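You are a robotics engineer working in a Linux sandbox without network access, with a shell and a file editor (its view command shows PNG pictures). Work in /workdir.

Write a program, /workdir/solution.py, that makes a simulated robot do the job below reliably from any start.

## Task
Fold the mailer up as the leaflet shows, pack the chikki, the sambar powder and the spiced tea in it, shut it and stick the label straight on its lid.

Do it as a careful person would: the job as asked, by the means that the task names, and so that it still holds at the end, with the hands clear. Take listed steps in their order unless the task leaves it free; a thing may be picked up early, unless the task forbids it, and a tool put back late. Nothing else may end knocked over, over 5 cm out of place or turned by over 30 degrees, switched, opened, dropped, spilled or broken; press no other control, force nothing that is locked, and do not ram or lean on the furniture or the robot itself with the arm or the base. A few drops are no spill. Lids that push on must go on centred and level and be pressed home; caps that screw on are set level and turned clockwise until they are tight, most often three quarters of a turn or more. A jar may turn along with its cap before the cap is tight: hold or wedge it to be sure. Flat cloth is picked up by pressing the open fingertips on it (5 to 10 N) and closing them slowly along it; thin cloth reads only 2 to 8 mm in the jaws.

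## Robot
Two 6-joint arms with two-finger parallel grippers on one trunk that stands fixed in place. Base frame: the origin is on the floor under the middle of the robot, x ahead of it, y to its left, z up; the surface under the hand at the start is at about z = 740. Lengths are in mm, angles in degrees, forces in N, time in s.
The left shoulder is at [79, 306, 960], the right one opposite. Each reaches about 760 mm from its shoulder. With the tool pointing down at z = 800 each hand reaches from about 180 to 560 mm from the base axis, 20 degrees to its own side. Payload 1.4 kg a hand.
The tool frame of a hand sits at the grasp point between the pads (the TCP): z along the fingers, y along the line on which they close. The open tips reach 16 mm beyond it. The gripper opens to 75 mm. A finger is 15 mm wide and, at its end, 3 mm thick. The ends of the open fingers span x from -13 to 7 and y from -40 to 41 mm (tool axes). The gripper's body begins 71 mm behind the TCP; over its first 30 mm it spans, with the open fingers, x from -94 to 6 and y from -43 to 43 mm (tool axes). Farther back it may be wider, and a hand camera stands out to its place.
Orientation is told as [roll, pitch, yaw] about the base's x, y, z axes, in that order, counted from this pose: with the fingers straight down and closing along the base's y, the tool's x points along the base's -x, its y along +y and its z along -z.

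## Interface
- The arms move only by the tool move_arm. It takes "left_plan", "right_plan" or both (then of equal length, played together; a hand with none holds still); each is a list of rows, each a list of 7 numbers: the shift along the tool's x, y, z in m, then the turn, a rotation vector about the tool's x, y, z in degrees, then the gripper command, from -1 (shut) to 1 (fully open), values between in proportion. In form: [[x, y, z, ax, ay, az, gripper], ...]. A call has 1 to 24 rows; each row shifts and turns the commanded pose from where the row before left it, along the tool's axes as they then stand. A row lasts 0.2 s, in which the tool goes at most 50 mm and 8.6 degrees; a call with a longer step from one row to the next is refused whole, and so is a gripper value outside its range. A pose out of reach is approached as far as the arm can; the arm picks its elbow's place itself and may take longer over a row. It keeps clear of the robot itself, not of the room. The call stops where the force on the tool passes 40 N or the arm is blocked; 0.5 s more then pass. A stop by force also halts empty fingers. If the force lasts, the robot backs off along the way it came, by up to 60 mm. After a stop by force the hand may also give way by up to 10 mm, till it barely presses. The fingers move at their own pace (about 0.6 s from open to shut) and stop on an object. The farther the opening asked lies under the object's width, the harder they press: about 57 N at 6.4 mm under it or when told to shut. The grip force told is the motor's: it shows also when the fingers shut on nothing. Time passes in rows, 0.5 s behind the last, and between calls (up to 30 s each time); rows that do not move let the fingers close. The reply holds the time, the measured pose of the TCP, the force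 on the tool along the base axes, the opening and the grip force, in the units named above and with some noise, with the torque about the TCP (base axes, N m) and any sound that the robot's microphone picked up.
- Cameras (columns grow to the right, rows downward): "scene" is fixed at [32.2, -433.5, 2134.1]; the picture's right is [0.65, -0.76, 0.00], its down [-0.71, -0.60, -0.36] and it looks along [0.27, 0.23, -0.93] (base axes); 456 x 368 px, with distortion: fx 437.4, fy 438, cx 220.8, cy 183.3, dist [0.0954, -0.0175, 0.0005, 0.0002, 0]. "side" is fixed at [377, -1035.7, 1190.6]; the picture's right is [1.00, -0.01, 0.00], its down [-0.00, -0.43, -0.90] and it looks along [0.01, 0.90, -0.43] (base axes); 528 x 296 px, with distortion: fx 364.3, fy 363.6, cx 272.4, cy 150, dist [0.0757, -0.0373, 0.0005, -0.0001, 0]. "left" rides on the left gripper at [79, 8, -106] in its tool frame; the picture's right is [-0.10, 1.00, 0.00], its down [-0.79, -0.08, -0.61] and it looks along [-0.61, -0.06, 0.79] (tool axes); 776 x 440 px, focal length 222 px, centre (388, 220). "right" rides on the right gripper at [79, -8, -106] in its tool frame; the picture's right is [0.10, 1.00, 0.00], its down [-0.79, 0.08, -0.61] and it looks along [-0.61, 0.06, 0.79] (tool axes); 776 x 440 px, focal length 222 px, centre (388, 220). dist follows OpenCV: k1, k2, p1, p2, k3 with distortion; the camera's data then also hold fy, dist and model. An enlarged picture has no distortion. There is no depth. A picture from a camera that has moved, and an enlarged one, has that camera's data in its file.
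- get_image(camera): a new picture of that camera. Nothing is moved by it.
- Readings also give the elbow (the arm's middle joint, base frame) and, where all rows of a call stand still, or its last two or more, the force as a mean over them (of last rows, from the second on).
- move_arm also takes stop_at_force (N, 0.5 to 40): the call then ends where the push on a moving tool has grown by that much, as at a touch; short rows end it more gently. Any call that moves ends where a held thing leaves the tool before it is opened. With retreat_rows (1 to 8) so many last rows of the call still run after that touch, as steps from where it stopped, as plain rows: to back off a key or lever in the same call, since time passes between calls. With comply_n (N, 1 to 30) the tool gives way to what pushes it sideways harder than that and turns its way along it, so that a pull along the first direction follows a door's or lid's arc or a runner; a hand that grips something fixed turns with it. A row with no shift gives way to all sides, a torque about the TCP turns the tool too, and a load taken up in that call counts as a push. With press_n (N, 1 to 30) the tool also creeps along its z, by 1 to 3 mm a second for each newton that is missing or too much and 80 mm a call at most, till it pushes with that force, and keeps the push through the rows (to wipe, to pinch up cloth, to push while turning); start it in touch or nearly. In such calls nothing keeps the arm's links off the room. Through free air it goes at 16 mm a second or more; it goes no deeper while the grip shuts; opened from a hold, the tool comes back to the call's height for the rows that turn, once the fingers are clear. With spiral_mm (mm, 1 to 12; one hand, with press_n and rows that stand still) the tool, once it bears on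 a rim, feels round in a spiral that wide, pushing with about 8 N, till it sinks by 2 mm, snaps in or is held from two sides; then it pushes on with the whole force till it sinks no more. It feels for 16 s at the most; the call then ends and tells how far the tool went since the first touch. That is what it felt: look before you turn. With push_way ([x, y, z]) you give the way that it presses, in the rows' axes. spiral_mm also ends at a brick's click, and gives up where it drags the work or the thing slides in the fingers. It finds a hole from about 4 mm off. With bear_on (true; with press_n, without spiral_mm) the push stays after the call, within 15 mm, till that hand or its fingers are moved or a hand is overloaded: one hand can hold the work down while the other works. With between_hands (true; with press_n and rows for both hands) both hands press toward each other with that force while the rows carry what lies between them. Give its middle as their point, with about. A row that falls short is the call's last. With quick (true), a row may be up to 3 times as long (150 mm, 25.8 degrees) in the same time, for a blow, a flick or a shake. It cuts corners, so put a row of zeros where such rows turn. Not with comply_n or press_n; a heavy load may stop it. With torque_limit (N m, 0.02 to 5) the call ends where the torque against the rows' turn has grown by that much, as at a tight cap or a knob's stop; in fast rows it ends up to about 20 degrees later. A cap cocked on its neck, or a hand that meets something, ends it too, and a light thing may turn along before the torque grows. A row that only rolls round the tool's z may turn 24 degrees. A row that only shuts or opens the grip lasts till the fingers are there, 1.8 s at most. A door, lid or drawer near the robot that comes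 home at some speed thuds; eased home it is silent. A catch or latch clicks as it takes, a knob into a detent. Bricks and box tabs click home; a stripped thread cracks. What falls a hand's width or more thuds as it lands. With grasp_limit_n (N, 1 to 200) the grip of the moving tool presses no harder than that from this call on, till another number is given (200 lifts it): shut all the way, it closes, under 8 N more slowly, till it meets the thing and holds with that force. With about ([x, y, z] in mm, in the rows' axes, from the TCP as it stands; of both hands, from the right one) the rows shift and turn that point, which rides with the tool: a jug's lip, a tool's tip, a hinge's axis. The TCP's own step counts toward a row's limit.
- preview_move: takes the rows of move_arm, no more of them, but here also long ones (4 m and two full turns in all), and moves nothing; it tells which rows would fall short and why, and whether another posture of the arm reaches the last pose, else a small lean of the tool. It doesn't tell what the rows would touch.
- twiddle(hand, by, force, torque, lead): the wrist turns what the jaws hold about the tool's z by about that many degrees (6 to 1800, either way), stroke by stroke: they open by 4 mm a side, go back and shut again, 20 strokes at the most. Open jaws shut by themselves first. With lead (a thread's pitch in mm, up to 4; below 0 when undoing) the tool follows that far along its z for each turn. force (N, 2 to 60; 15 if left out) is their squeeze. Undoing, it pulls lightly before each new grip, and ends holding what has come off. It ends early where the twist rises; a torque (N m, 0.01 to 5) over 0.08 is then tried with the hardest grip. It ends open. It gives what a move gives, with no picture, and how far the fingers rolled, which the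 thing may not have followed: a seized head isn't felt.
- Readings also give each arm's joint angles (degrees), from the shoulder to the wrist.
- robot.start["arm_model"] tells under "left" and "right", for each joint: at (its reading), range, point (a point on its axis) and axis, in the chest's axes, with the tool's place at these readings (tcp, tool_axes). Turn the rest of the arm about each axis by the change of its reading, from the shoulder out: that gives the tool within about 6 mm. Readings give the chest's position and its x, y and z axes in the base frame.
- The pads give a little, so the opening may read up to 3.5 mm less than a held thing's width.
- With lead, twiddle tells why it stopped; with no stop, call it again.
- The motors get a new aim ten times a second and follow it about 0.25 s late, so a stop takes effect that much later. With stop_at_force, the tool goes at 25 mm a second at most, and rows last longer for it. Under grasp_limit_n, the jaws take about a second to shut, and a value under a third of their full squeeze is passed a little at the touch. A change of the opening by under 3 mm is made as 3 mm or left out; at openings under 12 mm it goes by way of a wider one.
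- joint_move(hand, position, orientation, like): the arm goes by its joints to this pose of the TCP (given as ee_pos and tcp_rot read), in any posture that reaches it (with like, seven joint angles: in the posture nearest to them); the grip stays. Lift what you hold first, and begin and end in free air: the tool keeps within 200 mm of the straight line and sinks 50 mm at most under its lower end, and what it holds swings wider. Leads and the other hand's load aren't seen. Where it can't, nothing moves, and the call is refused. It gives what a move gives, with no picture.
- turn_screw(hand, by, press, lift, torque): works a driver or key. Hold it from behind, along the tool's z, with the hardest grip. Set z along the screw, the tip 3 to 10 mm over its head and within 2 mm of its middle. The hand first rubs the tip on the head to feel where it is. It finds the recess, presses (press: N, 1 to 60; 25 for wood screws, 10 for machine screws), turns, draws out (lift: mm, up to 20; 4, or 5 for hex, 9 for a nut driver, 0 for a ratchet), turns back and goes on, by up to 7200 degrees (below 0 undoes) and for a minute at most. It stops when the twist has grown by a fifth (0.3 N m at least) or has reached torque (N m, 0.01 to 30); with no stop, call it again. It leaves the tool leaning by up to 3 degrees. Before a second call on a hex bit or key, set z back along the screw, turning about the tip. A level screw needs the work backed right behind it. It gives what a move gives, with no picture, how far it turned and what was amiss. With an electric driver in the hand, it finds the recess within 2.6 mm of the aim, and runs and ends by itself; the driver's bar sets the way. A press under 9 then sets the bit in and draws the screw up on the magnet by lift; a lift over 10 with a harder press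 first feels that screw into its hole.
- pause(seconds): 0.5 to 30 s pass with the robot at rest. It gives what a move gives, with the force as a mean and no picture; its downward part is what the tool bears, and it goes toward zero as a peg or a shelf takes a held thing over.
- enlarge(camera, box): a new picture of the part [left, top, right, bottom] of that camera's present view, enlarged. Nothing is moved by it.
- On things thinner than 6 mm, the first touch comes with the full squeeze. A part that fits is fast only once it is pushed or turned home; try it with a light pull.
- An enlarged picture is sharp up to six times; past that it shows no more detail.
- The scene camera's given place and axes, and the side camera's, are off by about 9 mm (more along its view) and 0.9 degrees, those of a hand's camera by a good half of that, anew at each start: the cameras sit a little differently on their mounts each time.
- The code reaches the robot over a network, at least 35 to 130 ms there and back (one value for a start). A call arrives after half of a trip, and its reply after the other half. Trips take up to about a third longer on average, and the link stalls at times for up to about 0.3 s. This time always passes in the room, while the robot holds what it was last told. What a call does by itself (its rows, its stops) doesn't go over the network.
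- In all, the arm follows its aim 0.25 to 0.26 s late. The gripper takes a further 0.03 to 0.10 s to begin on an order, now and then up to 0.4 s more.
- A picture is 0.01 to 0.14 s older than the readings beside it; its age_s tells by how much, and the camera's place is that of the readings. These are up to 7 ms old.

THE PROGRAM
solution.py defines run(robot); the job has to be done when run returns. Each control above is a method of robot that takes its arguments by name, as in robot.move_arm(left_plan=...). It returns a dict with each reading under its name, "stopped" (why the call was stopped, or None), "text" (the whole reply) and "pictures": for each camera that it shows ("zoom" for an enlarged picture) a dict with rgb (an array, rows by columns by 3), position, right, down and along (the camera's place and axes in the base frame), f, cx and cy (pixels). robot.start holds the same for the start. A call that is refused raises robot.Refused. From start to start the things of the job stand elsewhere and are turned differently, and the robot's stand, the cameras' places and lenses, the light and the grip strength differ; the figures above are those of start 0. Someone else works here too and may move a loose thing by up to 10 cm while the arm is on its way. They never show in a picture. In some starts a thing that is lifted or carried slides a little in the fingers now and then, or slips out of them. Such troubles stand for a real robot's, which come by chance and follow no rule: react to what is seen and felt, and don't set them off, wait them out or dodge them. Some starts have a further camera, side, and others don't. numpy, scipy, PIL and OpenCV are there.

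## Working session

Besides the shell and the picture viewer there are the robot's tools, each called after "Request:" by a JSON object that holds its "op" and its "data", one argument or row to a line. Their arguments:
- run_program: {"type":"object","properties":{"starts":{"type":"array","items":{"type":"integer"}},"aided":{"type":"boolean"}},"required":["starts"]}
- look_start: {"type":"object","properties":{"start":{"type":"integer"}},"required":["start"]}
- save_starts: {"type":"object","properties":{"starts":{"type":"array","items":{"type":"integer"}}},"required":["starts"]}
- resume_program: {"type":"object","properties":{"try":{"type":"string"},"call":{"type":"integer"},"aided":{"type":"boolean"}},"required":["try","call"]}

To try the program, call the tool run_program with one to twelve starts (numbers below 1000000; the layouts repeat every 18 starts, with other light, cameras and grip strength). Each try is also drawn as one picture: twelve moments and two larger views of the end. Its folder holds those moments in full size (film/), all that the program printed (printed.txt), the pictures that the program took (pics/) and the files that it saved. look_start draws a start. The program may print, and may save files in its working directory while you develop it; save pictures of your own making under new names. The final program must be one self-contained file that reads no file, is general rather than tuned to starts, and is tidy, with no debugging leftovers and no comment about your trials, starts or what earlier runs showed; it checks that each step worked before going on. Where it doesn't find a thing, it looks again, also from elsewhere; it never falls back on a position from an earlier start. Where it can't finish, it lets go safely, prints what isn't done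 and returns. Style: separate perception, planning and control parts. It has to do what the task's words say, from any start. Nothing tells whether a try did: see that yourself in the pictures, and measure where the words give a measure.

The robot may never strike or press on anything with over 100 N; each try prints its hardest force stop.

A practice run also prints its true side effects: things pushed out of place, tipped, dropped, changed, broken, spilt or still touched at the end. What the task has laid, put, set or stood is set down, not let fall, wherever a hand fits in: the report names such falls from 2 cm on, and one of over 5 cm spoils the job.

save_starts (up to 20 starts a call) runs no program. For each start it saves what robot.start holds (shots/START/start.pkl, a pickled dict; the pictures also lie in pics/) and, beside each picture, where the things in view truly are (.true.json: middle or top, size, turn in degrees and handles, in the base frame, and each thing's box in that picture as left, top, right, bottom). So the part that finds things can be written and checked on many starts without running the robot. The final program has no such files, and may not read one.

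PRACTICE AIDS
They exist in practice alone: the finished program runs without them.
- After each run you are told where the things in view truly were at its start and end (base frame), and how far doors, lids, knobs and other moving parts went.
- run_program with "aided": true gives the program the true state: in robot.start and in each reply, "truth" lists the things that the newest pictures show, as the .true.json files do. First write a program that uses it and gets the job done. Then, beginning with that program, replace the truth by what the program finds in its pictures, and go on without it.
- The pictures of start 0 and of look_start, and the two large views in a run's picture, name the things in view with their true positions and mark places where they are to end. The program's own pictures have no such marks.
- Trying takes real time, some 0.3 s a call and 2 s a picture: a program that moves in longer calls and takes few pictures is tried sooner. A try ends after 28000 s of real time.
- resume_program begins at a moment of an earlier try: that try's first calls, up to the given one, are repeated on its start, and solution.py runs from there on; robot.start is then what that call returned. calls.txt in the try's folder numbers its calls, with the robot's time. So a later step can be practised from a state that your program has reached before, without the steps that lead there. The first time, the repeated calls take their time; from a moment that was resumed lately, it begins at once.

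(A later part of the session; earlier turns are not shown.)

```bash
cd /workdir; cat parts/55_crew.py parts/50_control.py
```

```text
# ============================================================================
# Control: what the two hands do in any step
# ============================================================================

VIEWS = [(310, 150, 0), (360, 300, 18), (400, 130, 25), (300, 400, 5)]  # x, y and pitch of the hands for an overview


class Trouble(Exception):
    """Something in a step didn't go as planned."""


class Unfinished(Exception):
    """A step couldn't be done."""


def require(condition, trouble):
    if not condition:
        raise Trouble(trouble)


class Crew:
    """The two hands at the mailer. Their aims are given in its frame."""

    def __init__(self, robot):
        self.robot, self.motion = robot, Motion(robot)
        self.left, self.right = self.hands = self.motion.hands
        self.scene = Scene(robot, self.hands)
        self.frame, self.angles = self.scene.frame, self.scene.angles
        self.before, self.guesses = {}, []  # the mailer's shape before the present manoeuvre, and some that it may leave
        self.place = self.needed = None  # where the mailer is to lie, and the balls of the arms at work there
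        self.depth = 95  # how far behind the table's edge it has to lie
        self.immovable = set()  # the cartons that couldn't be moved aside
        self.carry = self.stick = None  # the manoeuvre of a hand that holds a carton, or the label
        self.doubts = self.scene.doubts

    def other(self, hand):
        return self.right if hand is self.left else self.left

    def local(self, thing):
        """A pose or an aim of the base frame in the mailer's."""
        return thing.into(inverse(self.frame)) if isinstance(thing, Aim) else inverse(self.frame) @ thing

    def here(self, hand):
        """The aim that a hand stands at, without its push."""
        return self.local(hand.aim).moved(-hand.trim).pressing(0)

    def miss(self, hand, aim):
        return apply(self.local(hand.tcp), aim.on) - aim.place

    def wait(self, seconds):
        self.motion.take(self.robot.pause(seconds=seconds))

    # ---- moving

    def go(self, hand, *aims, gain=0.0, may_stop=False, **options):
        """Goes through some aims; a share of what the last is missed by is made up for from then on."""
        way = [aim.moved(hand.trim).into(self.frame) for aim in aims]
        gap = arm_gap(self.other(hand).balls(), np.array([hand.balls_at(aim) for aim in way[::-3]]))
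        require(may_stop or gap > -5, "the arms would meet")
        stop = self.motion.go(hand, way, **options)
        require(may_stop or not stop, stop)
        hand.trim = (hand.trim - gain * self.miss(hand, aims[-1])).clip(-16, 16) * (not stop)
        return stop

    def strain(self, hand, *aims):
        """As go; but it is no trouble if the arm can't give all of the push. Tells whether it couldn't."""
        stop = self.go(hand, *aims, may_stop=True)
        require(not stop or "blocked" in stop, stop)
        return bool(stop)

    def insist(self, hand, *aims, **options):
        """As go; but where the fingers only lose touch with something, it starts again. Tells of other stops."""
        for _ in range(3):
            trim = hand.trim
            stop = self.go(hand, *aims, may_stop=True, **options)
            if not stop or "left the tool" not in stop:
                return stop
            hand.trim = trim
        return None

    def ease_off(self, hand, *aims, **options):
        """Goes back through some aims, and on the way stops making up for what was missed."""
        trim, hand.trim = hand.trim, np.zeros(3)
        self.go(hand, *[aim.moved(trim * part) for aim, part in zip(aims, np.linspace(1, 0, len(aims)))], **options)

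    def together(self, ways, step=20, turn=5):
        """Both hands go through as many aims each, in step."""
        rows, last = {hand: [] for hand in ways}, {hand: hand.aim for hand in ways}
        for goals in zip(*ways.values()):
            goals = {hand: goal.moved(hand.trim).into(self.frame) for hand, goal in zip(ways, goals)}
            count = max(len(spaced(last[hand], [goal], step, turn)) for hand, goal in goals.items())
            for hand, goal in goals.items():
                rows[hand] += [last[hand].toward(goal, (i + 1) / count) for i in range(count)]
            last = goals
        stop = self.motion.play(rows)
        require(not stop, stop)

    def grip(self, hand, aim, least=1.0, rows=4, **options):
        """Shuts the fingers, which must stop on something."""
        self.go(hand, *[aim] * rows, **options)
        require(hand.gap > least, "the fingers shut on nothing")

    def swing(self, hand, aim, make_way=True):
        """Goes to an aim through free air, round whatever is in the way."""
        self.release(hand)
        goal, other = aim.into(self.frame), self.other(hand)
        if make_way:
            self.make_way(other, hand.balls_at(goal))
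        room = Room(self.frame, self.angles, self.scene.blocks(), other.balls())
        way, _ = route(room, hand.errors, hand.aim_q, hand.errors.reading_for(goal.tcp)[0],
                       max(goal.gap, hand.gap), hand.load)
        hand.trim = np.zeros(3)
        options = {"grasp_limit_n": 200} if hand.load is None else {}
        stop = self.motion.travel(hand, way, goal, **options) or self.motion.resync(hand)
        require(not stop, stop)

    def make_way(self, hand, balls):
        if hand.hold is None and arm_gap(hand.balls(), balls) < 40:
            self.park(hand, balls)

    def park(self, hand, balls=None, frames=()):
        """Takes a hand to its own side of the mailer, from where its camera sees it.

        There it is clear of some balls, and of the mailer in some further poses.
        """
        (x, y), balls = self.frame[:2, 3], self.other(hand).balls() if balls is None else balls
        rooms = [Room(frame, self.angles, self.scene.blocks(), balls) for frame in (self.frame, *frames)]
        aims = [Aim((np.clip(x - 10, 320, 400), hand.sign * (np.clip(hand.sign * y + 230, 200, 400) + out), 875 + up),
                    rot(EX * hand.sign * -15) @ stance(90 * hand.sign), hand.aim.gap)
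                for out, up in ((0, 0), (60, 30), (130, 50), (220, 60), (300, 60))]
        self.swing(hand, self.local(roomiest(hand, aims, rooms)), make_way=False)

    # ---- looking

    def look(self, hand, guesses=()):
        require(self.scene.look(hand, guesses) is not False, "the mailer isn't where it was")

    def approach(self, hand, aim):
        """Swings to an aim, given as a function, and looks; again if what it depends on has moved."""
        for _ in range(3):
            goal = aim().into(self.frame)
            self.swing(hand, aim())
            self.look(hand)
            if np.linalg.norm(aim().into(self.frame).place - goal.place) < 15:
                return
        raise Trouble("the mailer keeps moving")

    def inspect(self, hand, expected, spread=8, failures=()):
        """Looks at what a manoeuvre has done to some creases; from farther off too if they don't show.

        failures: other angles that it may have left.
        """
        self.scene.expect(expected, spread)
        self.motion.resync(hand)
        if not self.scene.look(hand, failures) or min(map(self.scene.belief.spread, expected)) > 0.6 * spread:
            self.park(hand)
            self.look(hand, failures)

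    def short_of(self, expected):
        """Shapes that the present manoeuvre leaves if it does nothing, too little or too much."""
        return between(self.before, expected, (0, 0.35, 0.7, 1.3))

    def overview(self, x, y, pitch):
        """Shots of both cameras from high above the table."""
        for hand in self.hands:
            goal = Aim((x, hand.sign * y, 988), rot(EY * -pitch) @ FINGERS_DOWN, 75 if hand.load is None else 0)
            self.swing(hand, self.local(goal), make_way=False)
        return [self.scene.snap(hand) for hand in self.hands]

    # ---- holding the mailer

    def choose(self, manoeuvre, other_arm=None):
        ease = manoeuvre.choose(self.frame, self.scene.blocks(), other_arm)
        require(ease > -0.7, "there is no room for the hand")
        return ease

    def engage(self, manoeuvre, holder=None, force=17, other_arm=None):
        """Readies a manoeuvre: its hand is freed, and the other one holds the mailer or keeps out of the way."""
        self.choose(manoeuvre, other_arm)
        self.release(manoeuvre.hand)
        other, sweep, shapes = self.other(manoeuvre.hand), manoeuvre.sweep(self.frame), manoeuvre.shapes()
        self.before, self.guesses = dict(self.angles), between(self.angles, shapes[-1], np.linspace(0, 1, 7))
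        if holder is None:
            self.release(other)
            self.make_way(other, sweep)
        elif not self.still_holds(holder, sweep, shapes):
            self.release(other)
            holder.changes = shapes
            self.choose(holder, sweep)
            self.take_hold(holder, force)
        return manoeuvre

    def still_holds(self, holder, sweep, shapes):
        """Whether a hand holds the mailer in this way already, and can stay through a manoeuvre."""
        hand = holder.hand
        rooms = [Room(self.frame, {**self.angles, **shape}, (), sweep, holder.touched) for shape in shapes]
        return (type(hand.hold) is type(holder) and hand.hold.touched == holder.touched
                and all(min(room.eases(hand.balls(), holder.working).values()) > 0.5 for room in rooms))

    def take_hold(self, holder, force):
        take = {Press: self.press, Straddle: self.straddle, EarGrip: self.hold_ear, WallGrip: self.hold_wall}
        take[type(holder)](holder.hand, holder, force)
        holder.hand.hold = holder

    def press(self, hand, press, force):
        aim = press.aim()
        if aim.place[2] > 10:
            self.approach(hand, lambda: aim.backed(35))
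        else:
            self.swing(hand, aim.backed(35))
        self.go(hand, aim.moved(EZ * 8), gain=0.8)
        self.go(hand, aim, aim.pressing(force), step=4)

    def straddle(self, hand, straddle, force):
        self.approach(hand, lambda: straddle.aim(-45, 115, 75))
        self.go(hand, straddle.aim(-45, 40, 75), step=30)
        self.go(hand, straddle.aim(-50, 8, 75), straddle.aim(-52, 0, 75, 3), step=8)
        self.go(hand, straddle.aim(-57, 0, 30, 3), *[straddle.aim(-59, 0, 0, 3)] * 3, straddle.aim(-59, 0, 0, force),
                step=15)
        require(hand.gap > 1, "the fingers shut on nothing")
        self.scene.expect({"base": 0}, 1, 6)

    def hold_ear(self, hand, grip, force):
        self.approach(hand, lambda: grip.aim(22, 50))
        self.go(hand, grip.aim(22, 30), gain=0.8)
        self.go(hand, grip.aim(22), gain=0.5)
        self.grip(hand, grip.aim(0))
        way = zip(np.linspace(self.angles[grip.wall], grip.UPRIGHT, 6), np.linspace(3, force, 6))
        self.go(hand, *[grip.aim(0, 0, {grip.wall: angle}).pressing(share) for angle, share in way])
        self.scene.expect({grip.wall: grip.UPRIGHT}, 4)

    def keep_upright(self, hand):
        """If a hand holds an ear, turns it till the other hand's camera shows that ear's wall upright."""
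        grip = hand.hold
        for _ in range(3 * isinstance(grip, EarGrip)):
            off = grip.UPRIGHT - self.angles[grip.wall]
            if abs(off) < 1.3:
                return
            self.go(hand, self.local(hand.aim).moved(-hand.trim).into(PANELS[grip.wall].bend(off)))
            self.scene.expect({grip.wall: grip.UPRIGHT}, 3, 1)
            self.look(self.other(hand))

    def hold_wall(self, hand, grip, force):
        self.approach(hand, lambda: grip.aim(32, 50))
        self.go(hand, grip.aim(32, 32), gain=0.8)
        self.go(hand, grip.aim(32), gain=0.5)
        self.grip(hand, grip.aim(0), 5)
        self.go(hand, grip.aim(0).pressing(force))

    def release(self, hand):
        if hand.hold is not None:
            self.withdraw(hand, hand.hold.leeway)

    def withdraw(self, hand, distance):
        """Ends a hand's push, lets go of the mailer if it grips it, and draws back along its fingers."""
        aim, hand.hold = self.here(hand), None
        way = [aim]
        if hand.load is None and 1 < hand.gap < 70 and (hand.gap < 15 or hand.gap > aim.gap + 0.8):
            aim = aim.but(gap=min(hand.gap + 22, 75))
            way += [aim] * 3
        self.insist(hand, *way, aim.moved(EZ * 2), aim.moved(EZ * 5), aim.moved(EZ * 5).backed(distance))

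    # ---- checking

    def attempt(self, what, action):
        try:
            action()
        except Trouble as trouble:
            print(f"{what}: {trouble}")
            self.recover()

    def ensure(self, what, done, action, tries=3, enough=None):
        """Acts till a step is seen to be done. If it never is, goes on only if what was reached is enough."""
        for _ in range(tries):
            if done():
                return
            self.attempt(what, action)
        if not (enough or done)():
            raise Unfinished(what)

    def stand_clear(self):
        """Takes both hands off whatever they touch, and to the sides."""
        for hand in sorted(self.hands, key=lambda each: each.hold is not None):
            room = Room(self.frame, self.angles, self.scene.blocks())
            if hand.hold is not None or room.gap(hand.balls()) < 12:
                self.withdraw(hand, 70)
        for hand in self.hands:
            try:
                self.park(hand)
            except Trouble:
                self.withdraw(hand, 50)

    def recover(self):
        """Stands clear, and looks at the mailer afresh."""
        self.stand_clear()
        self.scene.belief.loosen(10, 4, 8)
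        if not all([self.scene.look(hand, self.guesses) for hand in self.hands]):
            try:
                self.scene.seek_mailer(self.overview(*VIEWS[0]), self.scene.belief.values[3] + np.r_[-60:61:4], 200)
            except Trouble:
                self.stand_clear()
# ============================================================================
# Control: the arms
# ============================================================================

def spaced(start, aims, step, turn):
    """The way through some aims, cut into rows of at most this step and turn."""
    rows = []
    for goal in aims:
        change = difference(start.tcp, goal.tcp)
        count = max(np.linalg.norm(change[:3]) / step, np.linalg.norm(change[3:]) / turn,
                    np.linalg.norm(goal.push - start.push) / 2.5, abs(goal.gap - start.gap) / max(step, 8), 0.1)
        count = int(np.ceil(count))
        rows += [start.toward(goal, (i + 1) / count) for i in range(count)]
        start = goal
    return rows


class Hand:
    """One arm: what it reads, what it was told, and where its fingers truly are."""

    FRICTION = vec(0.15, 0.4, 0.35, 0.2, 0.22, 0.15)  # how far each joint trails its command
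    STIFFNESS = vec(80, 80, 80, 11, 11, 11) * 1000 * np.pi / 180  # N mm a degree

    def __init__(self, name, start):
        self.name, self.sign = name, 1 if name == "left" else -1
        self.linkage = Linkage(start["arm_model"][name], np.array(start["chest position"]))
        self.read(start)
        self.errors = Errors(self.linkage, inverse(self.reading) @ camera_pose(start["pictures"][name]))
        self.restart(self.gap)
        self.trim = np.zeros(3)  # added to its aims, against what it was found to miss them by
        self.hold = self.load = None  # how it holds the mailer; points of what it carries, in the tool's frame

    def read(self, reply):
        self.reading = read_pose(reply[self.name + "_ee_pos"], reply[self.name + "_tcp_rot"])
        self.q = self.linkage.solve(self.reading)[0]
        self.force = np.array(reply[self.name + "_wrist_force"])
        self.gap = reply[self.name + "_finger_gap"]

    def restart(self, gap):
        """Takes the measured pose as the commanded one."""
        tcp = self.tcp
        self.aim = Aim(tcp[:3, 3], tcp[:3, :3], gap, (0, 0, 0))
        self.command, self.aim_q, self.lead, self.behind = self.reading, self.q, np.zeros(6), False

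    def rebase(self):
        """Puts the aim where the standing command truly leads, after the errors have been estimated anew."""
        tcp = self.errors.true_tcp(self.aim_q)
        self.aim = self.aim.but(place=apply(tcp, self.aim.on), rotation=tcp[:3, :3])

    @property
    def tcp(self):
        return self.errors.true_tcp(self.q)

    def camera(self):
        return self.tcp @ self.errors.true_mount()

    def balls(self):
        return arm_balls(self.errors, self.q, self.gap)

    def balls_at(self, aim):
        return arm_balls(self.errors, self.errors.reading_for(aim.tcp)[0], aim.gap)

    def margin(self, aim):
        return self.errors.reading_for(aim.tcp)[1]

    def row(self, aim):
        """The row that reaches an aim: each joint leads by its friction and by its share of the push."""
        q = self.linkage.within_range(self.errors.reading_for(aim.tcp)[0], aim.on)
        self.lead = np.clip(self.lead + 3 * (q - self.aim_q), -self.FRICTION, self.FRICTION)
        _, points, axes = self.linkage.chain(q)
        strain = np.cross(axes, aim.place - points) @ aim.push / self.STIFFNESS
        limits = self.linkage.LIMITS
        command = self.linkage.forward(np.clip(q + self.lead + strain, limits[:, 0] + 0.7, limits[:, 1] - 0.7))
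        step = difference(self.command, command)
        excess = max(np.linalg.norm(step[:3]) / 49, np.linalg.norm(step[3:]) / 8.4, 1)
        step, self.behind = step / excess, excess > 1
        self.command, self.aim, self.aim_q = self.command @ nudge(step), aim, q
        return [*(step[:3] / 1000).tolist(), *step[3:].tolist(), float(np.clip(aim.gap / 37.5 - 1, -1, 1))]


class Motion:
    """Moves the hands along ways given as aims in the base frame."""

    def __init__(self, robot):
        self.robot = robot
        self.left, self.right = Hand("left", robot.start), Hand("right", robot.start)
        self.hands = (self.left, self.right)
        self.reply, self.clicks = robot.start, 0

    def take(self, reply):
        for hand in self.hands:
            hand.read(reply)
        self.clicks += sum(line.count("click") for line in reply["text"].splitlines() if "heard" in line)
        self.reply = reply
        return reply

    def play(self, ways, **options):
        """Plays rows for one hand or both; tells why it stopped, if it did."""
        length = max(len(way) for way in ways.values())
        for start in range(0, length, 24):
            plans = {}
            for hand, way in ways.items():
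                rows = (way + [way[-1]] * length)[start:min(length, start + 24)]
                plans[hand.name + "_plan"] = [hand.row(aim) for aim in rows]
            reply = self.take(self.robot.move_arm(**plans, **options))
            if reply["stopped"] or "now the measured one" in reply["text"]:
                self.start_over(self.hands if reply["stopped"] else ways, ways)
                return reply["stopped"] or "a pose was out of reach"
        if any(hand.behind for hand in ways):
            return self.play({hand: [hand.aim] * 3 for hand in ways}, **options)
        return None

    def start_over(self, stopped, moving):
        """After a stop the commands are the measured poses; an idle hand that holds the mailer pushes again."""
        holding = {hand: hand.aim for hand in stopped if hand.hold is not None and hand not in moving}
        for hand in stopped:
            hand.restart(hand.aim.gap)
        if holding and not any(hand.hold for hand in moving):
            self.play({hand: spaced(hand.aim, [aim], 20, 5) for hand, aim in holding.items()})

    def go(self, hand, aims, step=35, turn=6, **options):
        return self.play({hand: spaced(hand.aim, aims, step, turn)}, **options)

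    def travel(self, hand, postures, aim, **options):
        """Goes through these postures by the joints, so that the wrist never meets its stops, and ends at an aim."""
        frames = [hand.errors.true_tcp(q) for q in joint_way([hand.aim_q] + postures, 10)[:-1]]
        gaps = np.interp(np.linspace(0, 1, len(frames)), (0.3, 0.7), (hand.aim.gap, aim.gap))
        way = [Aim(frame[:3, 3], frame[:3, :3], gap, (0, 0, 0)) for frame, gap in zip(frames, gaps)]
        return self.go(hand, way + [aim], 45, 8, **options)

    def resync(self, hand):
        """Where the robot has led a hand off its way, takes it to the commanded pose; it must be in free air."""
        off = difference(hand.reading, hand.command)
        if np.linalg.norm(off[:3]) > 9 or np.linalg.norm(off[3:]) > 4:
            try:
                self.take(self.robot.joint_move(hand=hand.name, position=hand.command[:3, 3].tolist(),
                                                orientation=[float(a) for a in told_angles(hand.command)]))
            except self.robot.Refused:
                hand.restart(hand.aim.gap)
                return "the arm doesn't get to its aim"
        return self.reply["stopped"]
```

```bash
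cd /workdir; cat parts/62_walls.py parts/64_lid.py parts/70_job.py
```

```text
# ============================================================================
# Control: folding the walls
# ============================================================================

def rolled(angles, side):
    return angles["outer", side] > 82 and sum(angles[name] for name in strip(side)) > 255


def seated(side):
    return {**dict(zip(strip(side), (90, 85, 95))), **dict.fromkeys(ears(side), 89.5)}


def sprung(side):
    """The shape of a rolled side wall whose tabs haven't held."""
    return dict(zip(strip(side) + ears(side), (51, 44, 63, 85, 72)))


def start_panel(crew, name):
    """Bends a flat panel so far that a finger gets at it."""
    lever = crew.engage(make_room(crew, *[Lever(hand, crew.angles, name) for hand in crew.hands]))
    hand, aim, wide, tight, force = lever.hand, lever.aim, lever.span + 8, lever.span - 14, 20
    crew.approach(hand, lambda: aim(0, wide, wide, up=30))
    for squeeze in (14, 15, 17):
        crew.go(hand, aim(0, wide, wide, up=10), gain=vec(0.7, 0.7, 0))
        crew.go(hand, aim(0, wide, wide), aim(0, wide, wide, 6, pinning=0), aim(0, wide, wide, force, pinning=0.6), step=4)
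        crew.go(hand, *[aim(0, lever.span, tight, force, pinning=0.7, pull=3)] * 6, grasp_limit_n=squeeze)
        if abs(hand.gap - lever.span + 0.5) < 3.5 or squeeze > 16:
            break
        crew.insist(hand, aim(0, lever.span, hand.gap + 4, 6), aim(0, wide, wide, up=4), step=20)
        lever.rest, force = lever.rest + 0.7, force + 2  # the pinning finger has slid, or the other one has stuck
    require(hand.gap > lever.span - 8, "the fingers shut on nothing")
    span, tilts, hand.trim = hand.gap, np.linspace(0, lever.top, int(lever.top / 3) + 2)[1:], np.zeros(3)
    shares = np.interp(tilts, (30, 45), (1, 0.85))
    way = [aim(tilt, span, tight, force * share, pull=lever.pull * share) for tilt, share in zip(tilts, shares)]
    crew.strain(hand, aim(0, span, tight, force, pinning=0.8, pull=lever.pull), *way)
    crew.wait(lever.hold)
    tilt, free = lever.top / 2 + 4, min(hand.gap + 10, 75)
    crew.go(hand, aim(tilt, span, tight, force, pull=lever.pull / 2), aim(tilt, span, free, 0.7 * force),
            aim(tilt, span, free, 6), step=20, may_stop=True)
    crew.insist(hand, aim(tilt, span, free, up=8), aim(0, span, free, up=60), step=20)
    expected = dict.fromkeys([name] + ["base"] * (name == "back"), 0.3 * (lever.top - 7))
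    crew.scene.expect({lever.panel.parent: 0} if name[0] == "inner" else {}, 1, 5)
    crew.inspect(hand, expected, 7, crew.short_of(expected))


def fold_front(crew):
    hand, angles = crew.right, crew.angles
    holder = Press(crew.left, angles, [(x, 85, CARD) for x in (-20, -50)], ["table"] + NAMES,
                   [stance(180, lean) for lean in (-40, -30, -20)], 75)
    push = crew.engage(make_room(crew, PushOver(hand, angles)), holder)

    def at_edge(drive=0, load=0.0, out=0, up=0):
        return push.aim(angles["front"], min(push.WIDTH * sind(angles["front"]), 22), drive, load, out, up)

    def driving(angle):
        over = np.interp(angle, (50, 90), (min(push.WIDTH * sind(start), 22), 18))
        return push.aim(angle, over, np.interp(angle, (10, 30, 60, 90), (6, 4, 1, 0)))

    crew.approach(hand, lambda: at_edge(out=14, up=40))
    start = angles["front"]
    crew.go(hand, at_edge(out=12, up=10), gain=0.8)
    crew.go(hand, at_edge(out=12), at_edge(out=12).pressing(2), step=5)
    if start < 40:
        crew.go(hand, at_edge().but(push=(0, 3, -2)), at_edge(5, 0.3), step=4)
    stops = [start] + [angle for angle in (30, 50, 70, 90, 108, 122, 133, 142) if angle > start + 5] + [push.TOP] * 3
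    for a, b in zip(stops, stops[1:]):
        crew.go(hand, *map(driving, np.linspace(a, b, 5)[1:]), gain=0.6)
    crew.wait(5)
    crew.ease_off(hand, *[push.aim(90 + (push.TOP - 90) * part, 18, 0, part) for part in np.linspace(1, 0, 5)])
    crew.go(hand, push.aim(80, 18, 0, 0), push.aim(80, 18, 0, 0, up=50))
    crew.scene.expect({("front ear", side): -10 for side in SIDES}, 8)
    expected = {"front": spring_back(push.TOP)}
    crew.inspect(hand, expected, 6, crew.short_of(expected))


def fold_back(crew):
    scene, angles = crew.scene, crew.angles
    lift = make_room(crew, *[LiftBack(hand, angles) for hand in crew.hands])
    hand, bias = lift.hand, 0.0
    crew.engage(lift, Straddle(crew.other(hand), angles), 16)

    def lead(start, end, slant, load=1.0, gain=0.7):
        """Leads the wall to a shape, sees with the other hand's camera how far it falls short, and tells that."""
        nonlocal bias
        aims = [lift.aim(shape, slant, 0, load) for shape in np.linspace(start, end, 5)[1:]]
        blocked = crew.strain(hand, *aims)
        require(hand.gap > 1, "the wing has slipped out")
        if blocked:
            return 0
        back, lid = (placed(name, lift.shape(*end))[:3, 2] for name in ("back", "lid"))
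        twist = turn_of(crew.local(hand.tcp)[:3, :3] @ aims[-1].rotation.T)[0]
        felt = end[0] + np.degrees((crew.miss(hand, aims[-1]) - lid * np.radians(twist) * 48) @ back / 62.7)
        scene.expect_lid(felt + bias, end[0] + end[1] + twist, {lift.wing: end[2], "front": 93, "base": 0})
        if scene.look(crew.other(hand)):
            bias = angles["back"] - felt
        hand.trim = (hand.trim + gain * back * np.radians(end[0] - angles["back"]) * 62.7).clip(-18, 18)
        return end[0] - angles["back"]

    scene.expect({name: angles[name] for name in ("back", "lid")}, 5)
    crew.approach(hand, lambda: lift.ready(55).moved(EZ * 10))
    crew.go(hand, lift.ready(44), gain=0.8)
    crew.go(hand, lift.ready(), gain=0.8)
    now, slant = (angles["back"], angles["lid"], lift.FOLD), lift.variant[0]
    for index, shapes in enumerate(lift.lifts):
        if index:
            crew.wait(2)
            hand.trim *= 0.3
            lead(now, (spring_back(now[0]) + 2, now[1] / 2, lift.FOLD), slant, 0.2, 0)
            now, hand.trim = (angles["back"] - 2, angles["lid"], lift.FOLD), np.zeros(3)
            slants = np.r_[slant, np.linspace(slant, lift.variant[index], 5), lift.variant[index]]
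            crew.go(hand, *[lift.aim(now, each, 14, 0) for each in slants])
        slant = lift.variant[index]
        crew.grip(hand, lift.aim(now, slant, 0, 0), rows=3)
        for shape in shapes:
            short, now = lead(now, shape, slant), shape
    if short > 3:
        lead(now, now, slant)
    crew.wait(5)
    way = np.linspace((*now, 1), (*lift.END, 0), 8)[1:]
    crew.ease_off(hand, *[lift.aim(each[:3], slant, 0, each[3]) for each in way])
    crew.insist(hand, *[lift.aim(lift.END, slant, 34, 0)] * 3, lift.aim(lift.END, slant, 34, 0, 50))
    scene.expect({lift.wing: 10, "front": crew.before["front"]}, 6)
    crew.inspect(hand, {"back": lift.END[0] - 4, "lid": lift.END[1]})


def fold_ear(crew, hand, name):
    side, angles = -hand.sign, crew.angles
    holder = Press(crew.other(hand), angles, [(-side * 140, y, CARD) for y in (-40, 0, 40)], ["table"] + strip(-side))
    fold = crew.engage(make_room(crew, EarFold(hand, angles, name)), holder)
    top = fold.variant[2]

    def bent(angle, gap=0, out=0):
        return fold.aim(gap, out, fold.shape(angle))

    crew.approach(hand, lambda: fold.ready(26, 50))
    crew.go(hand, fold.ready(26, 35), gain=0.8)
    crew.go(hand, fold.ready(26), gain=0.5, step=20)
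    crew.grip(hand, fold.ready(0), rows=3)
    crew.go(hand, *map(bent, np.linspace(fold.start(), top, 22)[1:]), turn=7)
    require(hand.gap > 1, "the ear has slipped out")
    axis = placed(fold.wall, fold.shape(0))[:3, :3] @ PANELS[name].axis
    lag = turn_of(bent(top).rotation @ crew.local(hand.tcp)[:3, :3].T) @ axis
    if np.linalg.norm(crew.miss(hand, bent(top))) < 8:
        crew.go(hand, *[bent(top + lag.clip(0, 6))] * 3)
    crew.wait(4)
    rest = spring_back(top) + 2
    crew.go(hand, *map(bent, np.linspace(top, rest, 9)[1:]), turn=7)
    crew.insist(hand, *[bent(rest, 22)] * 3, bent(rest, 22, 50))
    crew.inspect(hand, {name: rest}, 5)


def side_holder(crew, hand, rolling):
    """How the other hand holds the mailer while this one works on its side wall."""
    other, side, angles = crew.other(hand), -hand.sign, crew.angles
    if rolled(angles, -side):
        return WallGrip(other, angles), 12
    if rolling:
        return EarGrip(other, angles, ("back ear", -side)), 8
    return Press(other, angles, [(-side * x, y, CARD) for x in (10, 40) for y in (-15, 15)], ["table", "base"]), 17


def raise_side(crew, hand):
    scoop = crew.engage(make_room(crew, Scoop(hand, crew.angles)), *side_holder(crew, hand, False))

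    def way(a, b):
        return [scoop.aim(scoop.shape(*each)) for each in np.linspace(a, b, 5)[1:]]

    crew.approach(hand, lambda: scoop.under(255, 40))
    low = np.clip(30 * sind(crew.angles["inner", scoop.side]) - 1.5, 2.5, 6)  # half way between table and card
    crew.go(hand, scoop.under(245, 12), gain=0.8)
    crew.go(hand, scoop.under(240, low), gain=0.6)
    deepest, held = scoop.under(218, low), scoop.aim(scoop.shape(*scoop.WAY[0]))
    crew.go(hand, deepest.but(push=-EX * scoop.side), step=6)
    crew.go(hand, *[deepest.toward(held, part) for part in (0.25, 0.5, 0.75)])
    crew.grip(hand, held, rows=3)
    for a, b in zip(scoop.WAY, scoop.WAY[1:]):
        crew.go(hand, *way(a, b), gain=0.5, step=20)
    require(hand.gap > 1, "the wall has slipped out")
    crew.wait(3)
    crew.go(hand, *way(scoop.WAY[-1], scoop.END), step=20)
    rest = scoop.shape(*scoop.END)
    crew.insist(hand, *[scoop.aim(rest, 25)] * 3, scoop.aim(rest, 25, 45))
    crew.inspect(hand, rest, 7)


def roll_side(crew, hand):
    roll = crew.engage(make_room(crew, Roll(hand, crew.angles)), *side_holder(crew, hand, True))
    crew.approach(hand, lambda: roll.ready(25))
    crew.keep_upright(crew.other(hand))
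    crew.go(hand, roll.ready(12), gain=0.8)
    clicks, way = crew.motion.clicks, roll.way()
    crew.doubts[roll.side] = sprung(roll.side)
    for each in way[:-1]:
        gain = 0.5 if each[0] < 110 else vec(0, 0, 0.5 * (each[0] < 140))
        stop = crew.insist(hand, roll.aim(*each), gain=gain, step=10)
        require(not stop, stop)
    shut = roll.aim(*way[-1]).on_point((0, 0, 16)).but(gap=0).pressing(0)
    for up in (4, 9):
        crew.insist(hand, *[shut.moved(EZ * up)] * 4)
        if hand.gap < 11:
            break
        crew.insist(hand, *[shut.moved(EZ * 9).but(gap=hand.gap + 6)] * 2)  # the tabs have jammed on the base
    require(5 < hand.gap < 11, "the wall isn't between the fingers")
    draw_tabs_in(crew, hand, shut.moved(crew.miss(hand, shut) * (0, 1, 1) - hand.trim * (0, 1, 1)), clicks)
    crew.withdraw(hand, 80)
    crew.inspect(hand, seated(roll.side), 4)
    for force in (17, 24):
        if rolled(crew.angles, roll.side) or crew.motion.clicks > clicks:
            crew.attempt("pressing a side wall home", lambda: seat_side(crew, hand, force))
        if crew.motion.clicks >= clicks + 2:
            break
    if crew.motion.clicks > clicks:
        del crew.doubts[roll.side]
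        crew.scene.lock(seated(roll.side))


def draw_tabs_in(crew, hand, shut, clicks):
    """The fingers hold the rolled wall lightly and slide down on it, which takes its inner side along."""
    crew.insist(hand, *[shut.pressing(2)] * 4, grasp_limit_n=7)
    height = crew.miss(hand, shut)[2]
    for force in (8, 13, 17, 21, 25):
        if crew.motion.clicks < clicks + 2 and crew.miss(hand, shut)[2] > height - 6:
            crew.insist(hand, *[shut.pressing(force)] * 2)
    crew.wait(2)


def seat_side(crew, hand, force):
    """Presses a rolled wall down, so that its tabs click home."""
    side = -hand.sign
    press = Press(hand, crew.angles, [(side * (WALL_X - 1), -10, WALL_TOP)], walls(side))
    crew.choose(press, crew.other(hand).balls())
    crew.take_hold(press, force)
    crew.release(hand)
    crew.inspect(hand, seated(side), 4)


# ============================================================================
# Control: closing the lid and labelling it
# ============================================================================

def wall_holder(crew, hand):
    side = -hand.sign
    return Press(hand, crew.angles, [(side * 95.5, y, WALL_TOP) for y in (0, -20, -40)], walls(side))


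def load_holder(crew, hand):
    """A hand bears on the carton in the middle of the box, out of the way of the wings."""
    block = min(crew.scene.packed.values(), key=lambda each: abs(each.frame[0, 3]))
    top = apply(block.frame, EZ * block.size[2]) * (1, 0, 1)
    return Press(hand, crew.angles, [top + (-hand.sign * x, y, 0) for x in (0, 12) for y in (-15, 0)], ["base"])


def fold_on_lid(crew, fold, holder, hold):
    """Folds a wing or the flap, or only stands the lid up."""
    hand, angles = fold.hand, crew.angles
    crew.engage(fold, holder, 15)

    def ready(gap, out=0):
        return fold.aim(angles["lid"], angles[fold.name], gap, out)

    crew.approach(hand, lambda: ready(34, 42))
    crew.go(hand, ready(34, 35), gain=0.8)
    crew.go(hand, ready(34), gain=0.5, step=20)
    crew.grip(hand, ready(0), rows=3)
    way, (lid, rest) = fold.way(), fold.end()
    for part in (way[0:3], way[2:5], way[4:7]):
        shapes = [shape for a, b in zip(part, part[1:]) for shape in np.linspace(a, b, 5)[1:]]
        crew.go(hand, *[fold.aim(*shape) for shape in shapes], gain=0.3, turn=7)
    require(hand.gap > 1, "the card has slipped out")
    crew.wait(hold)
    crew.go(hand, *[fold.aim(*shape) for shape in np.linspace(way[-1], (fold.leave, rest), 9)[1:]], turn=7)
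    crew.wait(3)
    crew.insist(hand, fold.aim(lid, rest), *[fold.aim(lid, rest, 34)] * 3, fold.aim(lid, rest, 34, 40))
    crew.inspect(hand, {fold.name: rest, "lid": lid}, 7)


def raise_lid(crew):
    fold = make_room(crew, *[LidRaise(hand, crew.angles) for hand in crew.hands])
    fold_on_lid(crew, fold, wall_holder(crew, crew.other(fold.hand)), 0.5)


def fold_wing(crew, hand):
    fold = make_room(crew, LidFold(hand, crew.angles, ("wing", -hand.sign)))
    fold_on_lid(crew, fold, load_holder(crew, crew.other(hand)), 2)


def fold_flap(crew):
    fold_on_lid(crew, make_room(crew, LidFold(crew.right, crew.angles, "flap")), wall_holder(crew, crew.left), 3)


def roll_wing(crew, hand):
    roll = crew.engage(make_room(crew, WingRoll(hand, crew.angles)), load_holder(crew, crew.other(hand)), 15)
    crew.approach(hand, lambda: roll.ready(35))
    crew.go(hand, roll.ready(), gain=0.8)
    lid, stops = crew.angles["lid"], [crew.angles[roll.wing]] + roll.way() + [roll.TOP]
    for a, b in zip(stops, stops[1:]):
        crew.go(hand, *[roll.aim(roll.shape(angle, lid)) for angle in np.linspace(a, b, 4)[1:]], gain=0.6, step=8)
    crew.wait(4)
    free = roll.aim(roll.shape(88, lid), load=0)
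    crew.ease_off(hand, roll.aim(roll.shape(roll.TOP, lid)), roll.aim(roll.shape(135, lid), load=0.5),
                  roll.aim(roll.shape(120, lid), load=0, gap=60), step=15)
    crew.go(hand, free, free.moved((roll.side * 50, 0, 20)), step=15)
    crew.inspect(hand, {roll.wing: 91}, 6, crew.short_of({roll.wing: 91}))


def shut_lid(crew):
    hand = crew.right
    shut = crew.engage(make_room(crew, Shut(hand, crew.angles)), wall_holder(crew, crew.left), 15)
    crew.approach(hand, lambda: shut.ready(25))
    crew.go(hand, shut.ready(10), gain=0.8)
    for aim, _ in shut.way():
        crew.go(hand, aim, gain=0.4, step=5)
    crew.go(hand, shut.press(80, 85, 1.4), gain=0.5, step=8)
    crew.go(hand, shut.press(90, 95, 1.4), shut.press(90, 95, 3), step=4)
    crew.wait(4)
    crew.go(hand, shut.press(90, 95, 0), shut.press(90, 95, 0, 70))
    crew.release(crew.left)
    crew.scene.expect({"flap": 92}, 3, 4)
    crew.inspect(hand, {"lid": 88}, 6, crew.short_of({"lid": 88}))


def take_label(crew):
    """Pinches the label's free end and peels it off the feeder."""
    scene = crew.scene

    def source():
        return crew.local(scene.feeder @ LABEL_ON_FEEDER)

    stick = plan_stick(crew.hands, crew.frame, crew.angles, source(), scene.blocks())
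    hand = stick.hand
    crew.make_way(crew.other(hand), stick.sweep(crew.frame))
    crew.approach(hand, lambda: stick.grip(40, 35, 10).into(source()))
    label, share = scene.find_label(scene.feeder @ LABEL_ON_FEEDER)
    require(share > 0.3, "the label isn't on its feeder")
    label = crew.local(label)
    crew.go(hand, stick.grip(26, 25).into(label), gain=0.8)
    crew.go(hand, stick.grip(26).into(label), gain=0.8, step=10)
    crew.go(hand, *[stick.grip(0).into(label)] * 5)
    hand.load, crew.stick = stick.load(), stick
    crew.go(hand, *[stick.grip(0, 0, up).moved(EY * y).into(label) for up, y in ((10, 1), (25, 5), (45, 12), (70, 12))],
            step=5)


def lay_label(crew, stick):
    """Lowers the label from its far end on; the other hand pins that end while the fingers slide off the near one."""
    hand, other = stick.hand, crew.other(stick.hand)
    pin = label_presser(other, crew.angles, 28)
    crew.choose(pin, stick.low_sweep(crew.frame))
    crew.swing(hand, stick.lay(58).moved(EZ * 25))
    crew.scene.look(hand)
    for up in (12, 6):
        crew.go(hand, stick.lay(58).moved(EZ * up), gain=0.8)
    for up in (54, 45, 32, 20):
        crew.go(hand, stick.lay(up), gain=0.5, step=4)
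    crew.swing(other, pin.aim().moved(EZ * 10).backed(40), make_way=False)
    crew.go(other, pin.aim().moved(EZ * 10), gain=0.8)
    crew.go(other, pin.aim(), pin.aim().pressing(8), step=4)
    other.hold, hand.load, crew.stick = pin, None, None
    crew.go(hand, stick.lay(12), *[stick.lay(12, 12)] * 4)
    crew.go(hand, stick.lay(12, 12, 20), step=3)
    crew.go(hand, stick.lay(12, 12, 50), step=6)
    crew.park(hand)


def smooth_label(crew, hand):
    """Presses the label on, from its far end to its near one."""
    for y in (0, -20, -36):
        aim = label_presser(hand, crew.angles, y)
        crew.choose(aim)
        aim = aim.aim()
        crew.go(hand, crew.here(hand), crew.here(hand).moved(EZ * 14), aim.moved(EZ * 14), step=12)
        crew.go(hand, aim, aim.pressing(8), step=4)
    crew.release(hand)


def stick_label(crew):
    if crew.stick is None:
        take_label(crew)
    stick = crew.stick
    lay_label(crew, stick)
    smooth_label(crew, crew.other(stick.hand))
    crew.scene.expect({}, 0)
    crew.approach(stick.hand, lambda: Aim((0, -20, WALL_TOP + 60), stance(-90), 75))
    label, share = crew.scene.find_label(crew.frame @ LABEL_ON_LID, 10, 12)
    crew.scene.label = crew.local(label) if share > 0.4 else None


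# ============================================================================
# The job, in the leaflet's order
# ============================================================================

def fold(crew, what, name, wanted, enough, action, *arguments):
    """Repeats an action till a crease stands at the wanted angle."""
    crew.ensure(what, lambda: crew.angles[name] > wanted, lambda: action(crew, *arguments), 3,
                lambda: crew.angles[name] > enough)


def find_everything(crew):
    crew.ensure("finding the things", lambda: crew.scene.surveyed, lambda: survey(crew), 2)


def fold_front_and_back(crew):
    move_for(crew, foresee_front_and_back(*crew.hands), 0.1)
    for side in SIDES:
        fold(crew, "starting a side wall", ("inner", side), 7, 4, start_panel, ("inner", side))
    fold(crew, "starting the front wall", "front", 8, 5, start_panel, "front")
    fold(crew, "folding the front wall", "front", 82.5, 70, fold_front)
    fold(crew, "starting the back wall", "back", 9, 6, start_panel, "back")
    fold(crew, "folding the back wall", "back", 62, 54, fold_back)


def fold_ears(crew):
    move_for(crew, foresee_sides(*crew.hands, crew.angles), 0.3)
    for hand in (crew.right, crew.left):
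        for name in ears(-hand.sign):
            fold(crew, "folding an ear", name, 62, 54, fold_ear, hand, name)


def fold_sides(crew):
    def loose():
        return [hand for hand in (crew.right, crew.left) if not rolled(crew.angles, -hand.sign)]

    def roll():
        hand = loose()[0]
        fold(crew, "raising a side wall", ("outer", -hand.sign), 35, 25, raise_side, hand)
        roll_side(crew, hand)
        if crew.doubts and not loose():
            crew.release(crew.other(hand))
            crew.inspect(crew.other(hand), seated(hand.sign), 4)

    crew.ensure("rolling the side walls", lambda: not loose(), roll, 7)
    if not crew.doubts:
        crew.scene.lock({"base": 0, "front": 89.5, "back": 89.5})


def pack_cartons(crew):
    scene = crew.scene
    crew.depth = 50
    move_for(crew, foresee_lid(*crew.hands, crew.angles), 0.1)
    for name in BERTHS:
        def packed():
            block = scene.cartons.get(name)
            if block and within_box(crew.local(block.frame)):
                scene.packed[name] = Block(shifted(crew.local(scene.cartons.pop(name).frame), EZ * CARD), block.size)
            return name in scene.packed

        def targets(_):
            return berths(name, scene.cartons[name].size, scene.packed.values())

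        aside = spare_targets(crew, name, needed_ground(scene.ground, [crew.frame], crew.angles, crew.needed))
        crew.ensure(f"packing the {name}", packed, lambda: move_carton(crew, name, targets, aside), 10)


def close_lid(crew):
    fold(crew, "raising the lid", "lid", -10, -20, raise_lid)
    for hand in (crew.right, crew.left):
        fold(crew, "folding a wing", ("wing", -hand.sign), 45, 25, fold_wing, hand)
        fold(crew, "folding a wing on", ("wing", -hand.sign), 85, 80, roll_wing, hand)
    fold(crew, "folding the flap", "flap", 52, 42, fold_flap)
    fold(crew, "shutting the lid", "lid", 83, 80, shut_lid)


def label_lid(crew):
    crew.scene.label_margin = 0
    crew.ensure("sticking the label on", lambda: crew.scene.label is not None, lambda: stick_label(crew), 3)
    skew = wrap(heading(crew.scene.label[:, 0]), 180)
    if abs(skew) > 5:
        raise Unfinished(f"the label is {abs(skew):.0f} degrees askew")


STEPS = {"find the things": find_everything, "fold the front and back walls": fold_front_and_back,
         "fold the ears": fold_ears, "fold the side walls": fold_sides, "pack the cartons": pack_cartons,
         "shut the lid": close_lid, "stick the label straight on the lid": label_lid}


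def run(robot):
    crew, left_to_do = Crew(robot), list(STEPS)
    try:
        while left_to_do:
            STEPS[left_to_do[0]](crew)
            left_to_do.pop(0)
    except Unfinished as what:
        print(f"Failed: {what}. Not done: {'; '.join(left_to_do)}.")
    if crew.carry is not None:
        crew.carry.variant = (*crew.carry.variant[:-1], crew.carry.source)
        crew.attempt("putting a carton back", lambda: set_down(crew))
    crew.stand_clear()
```

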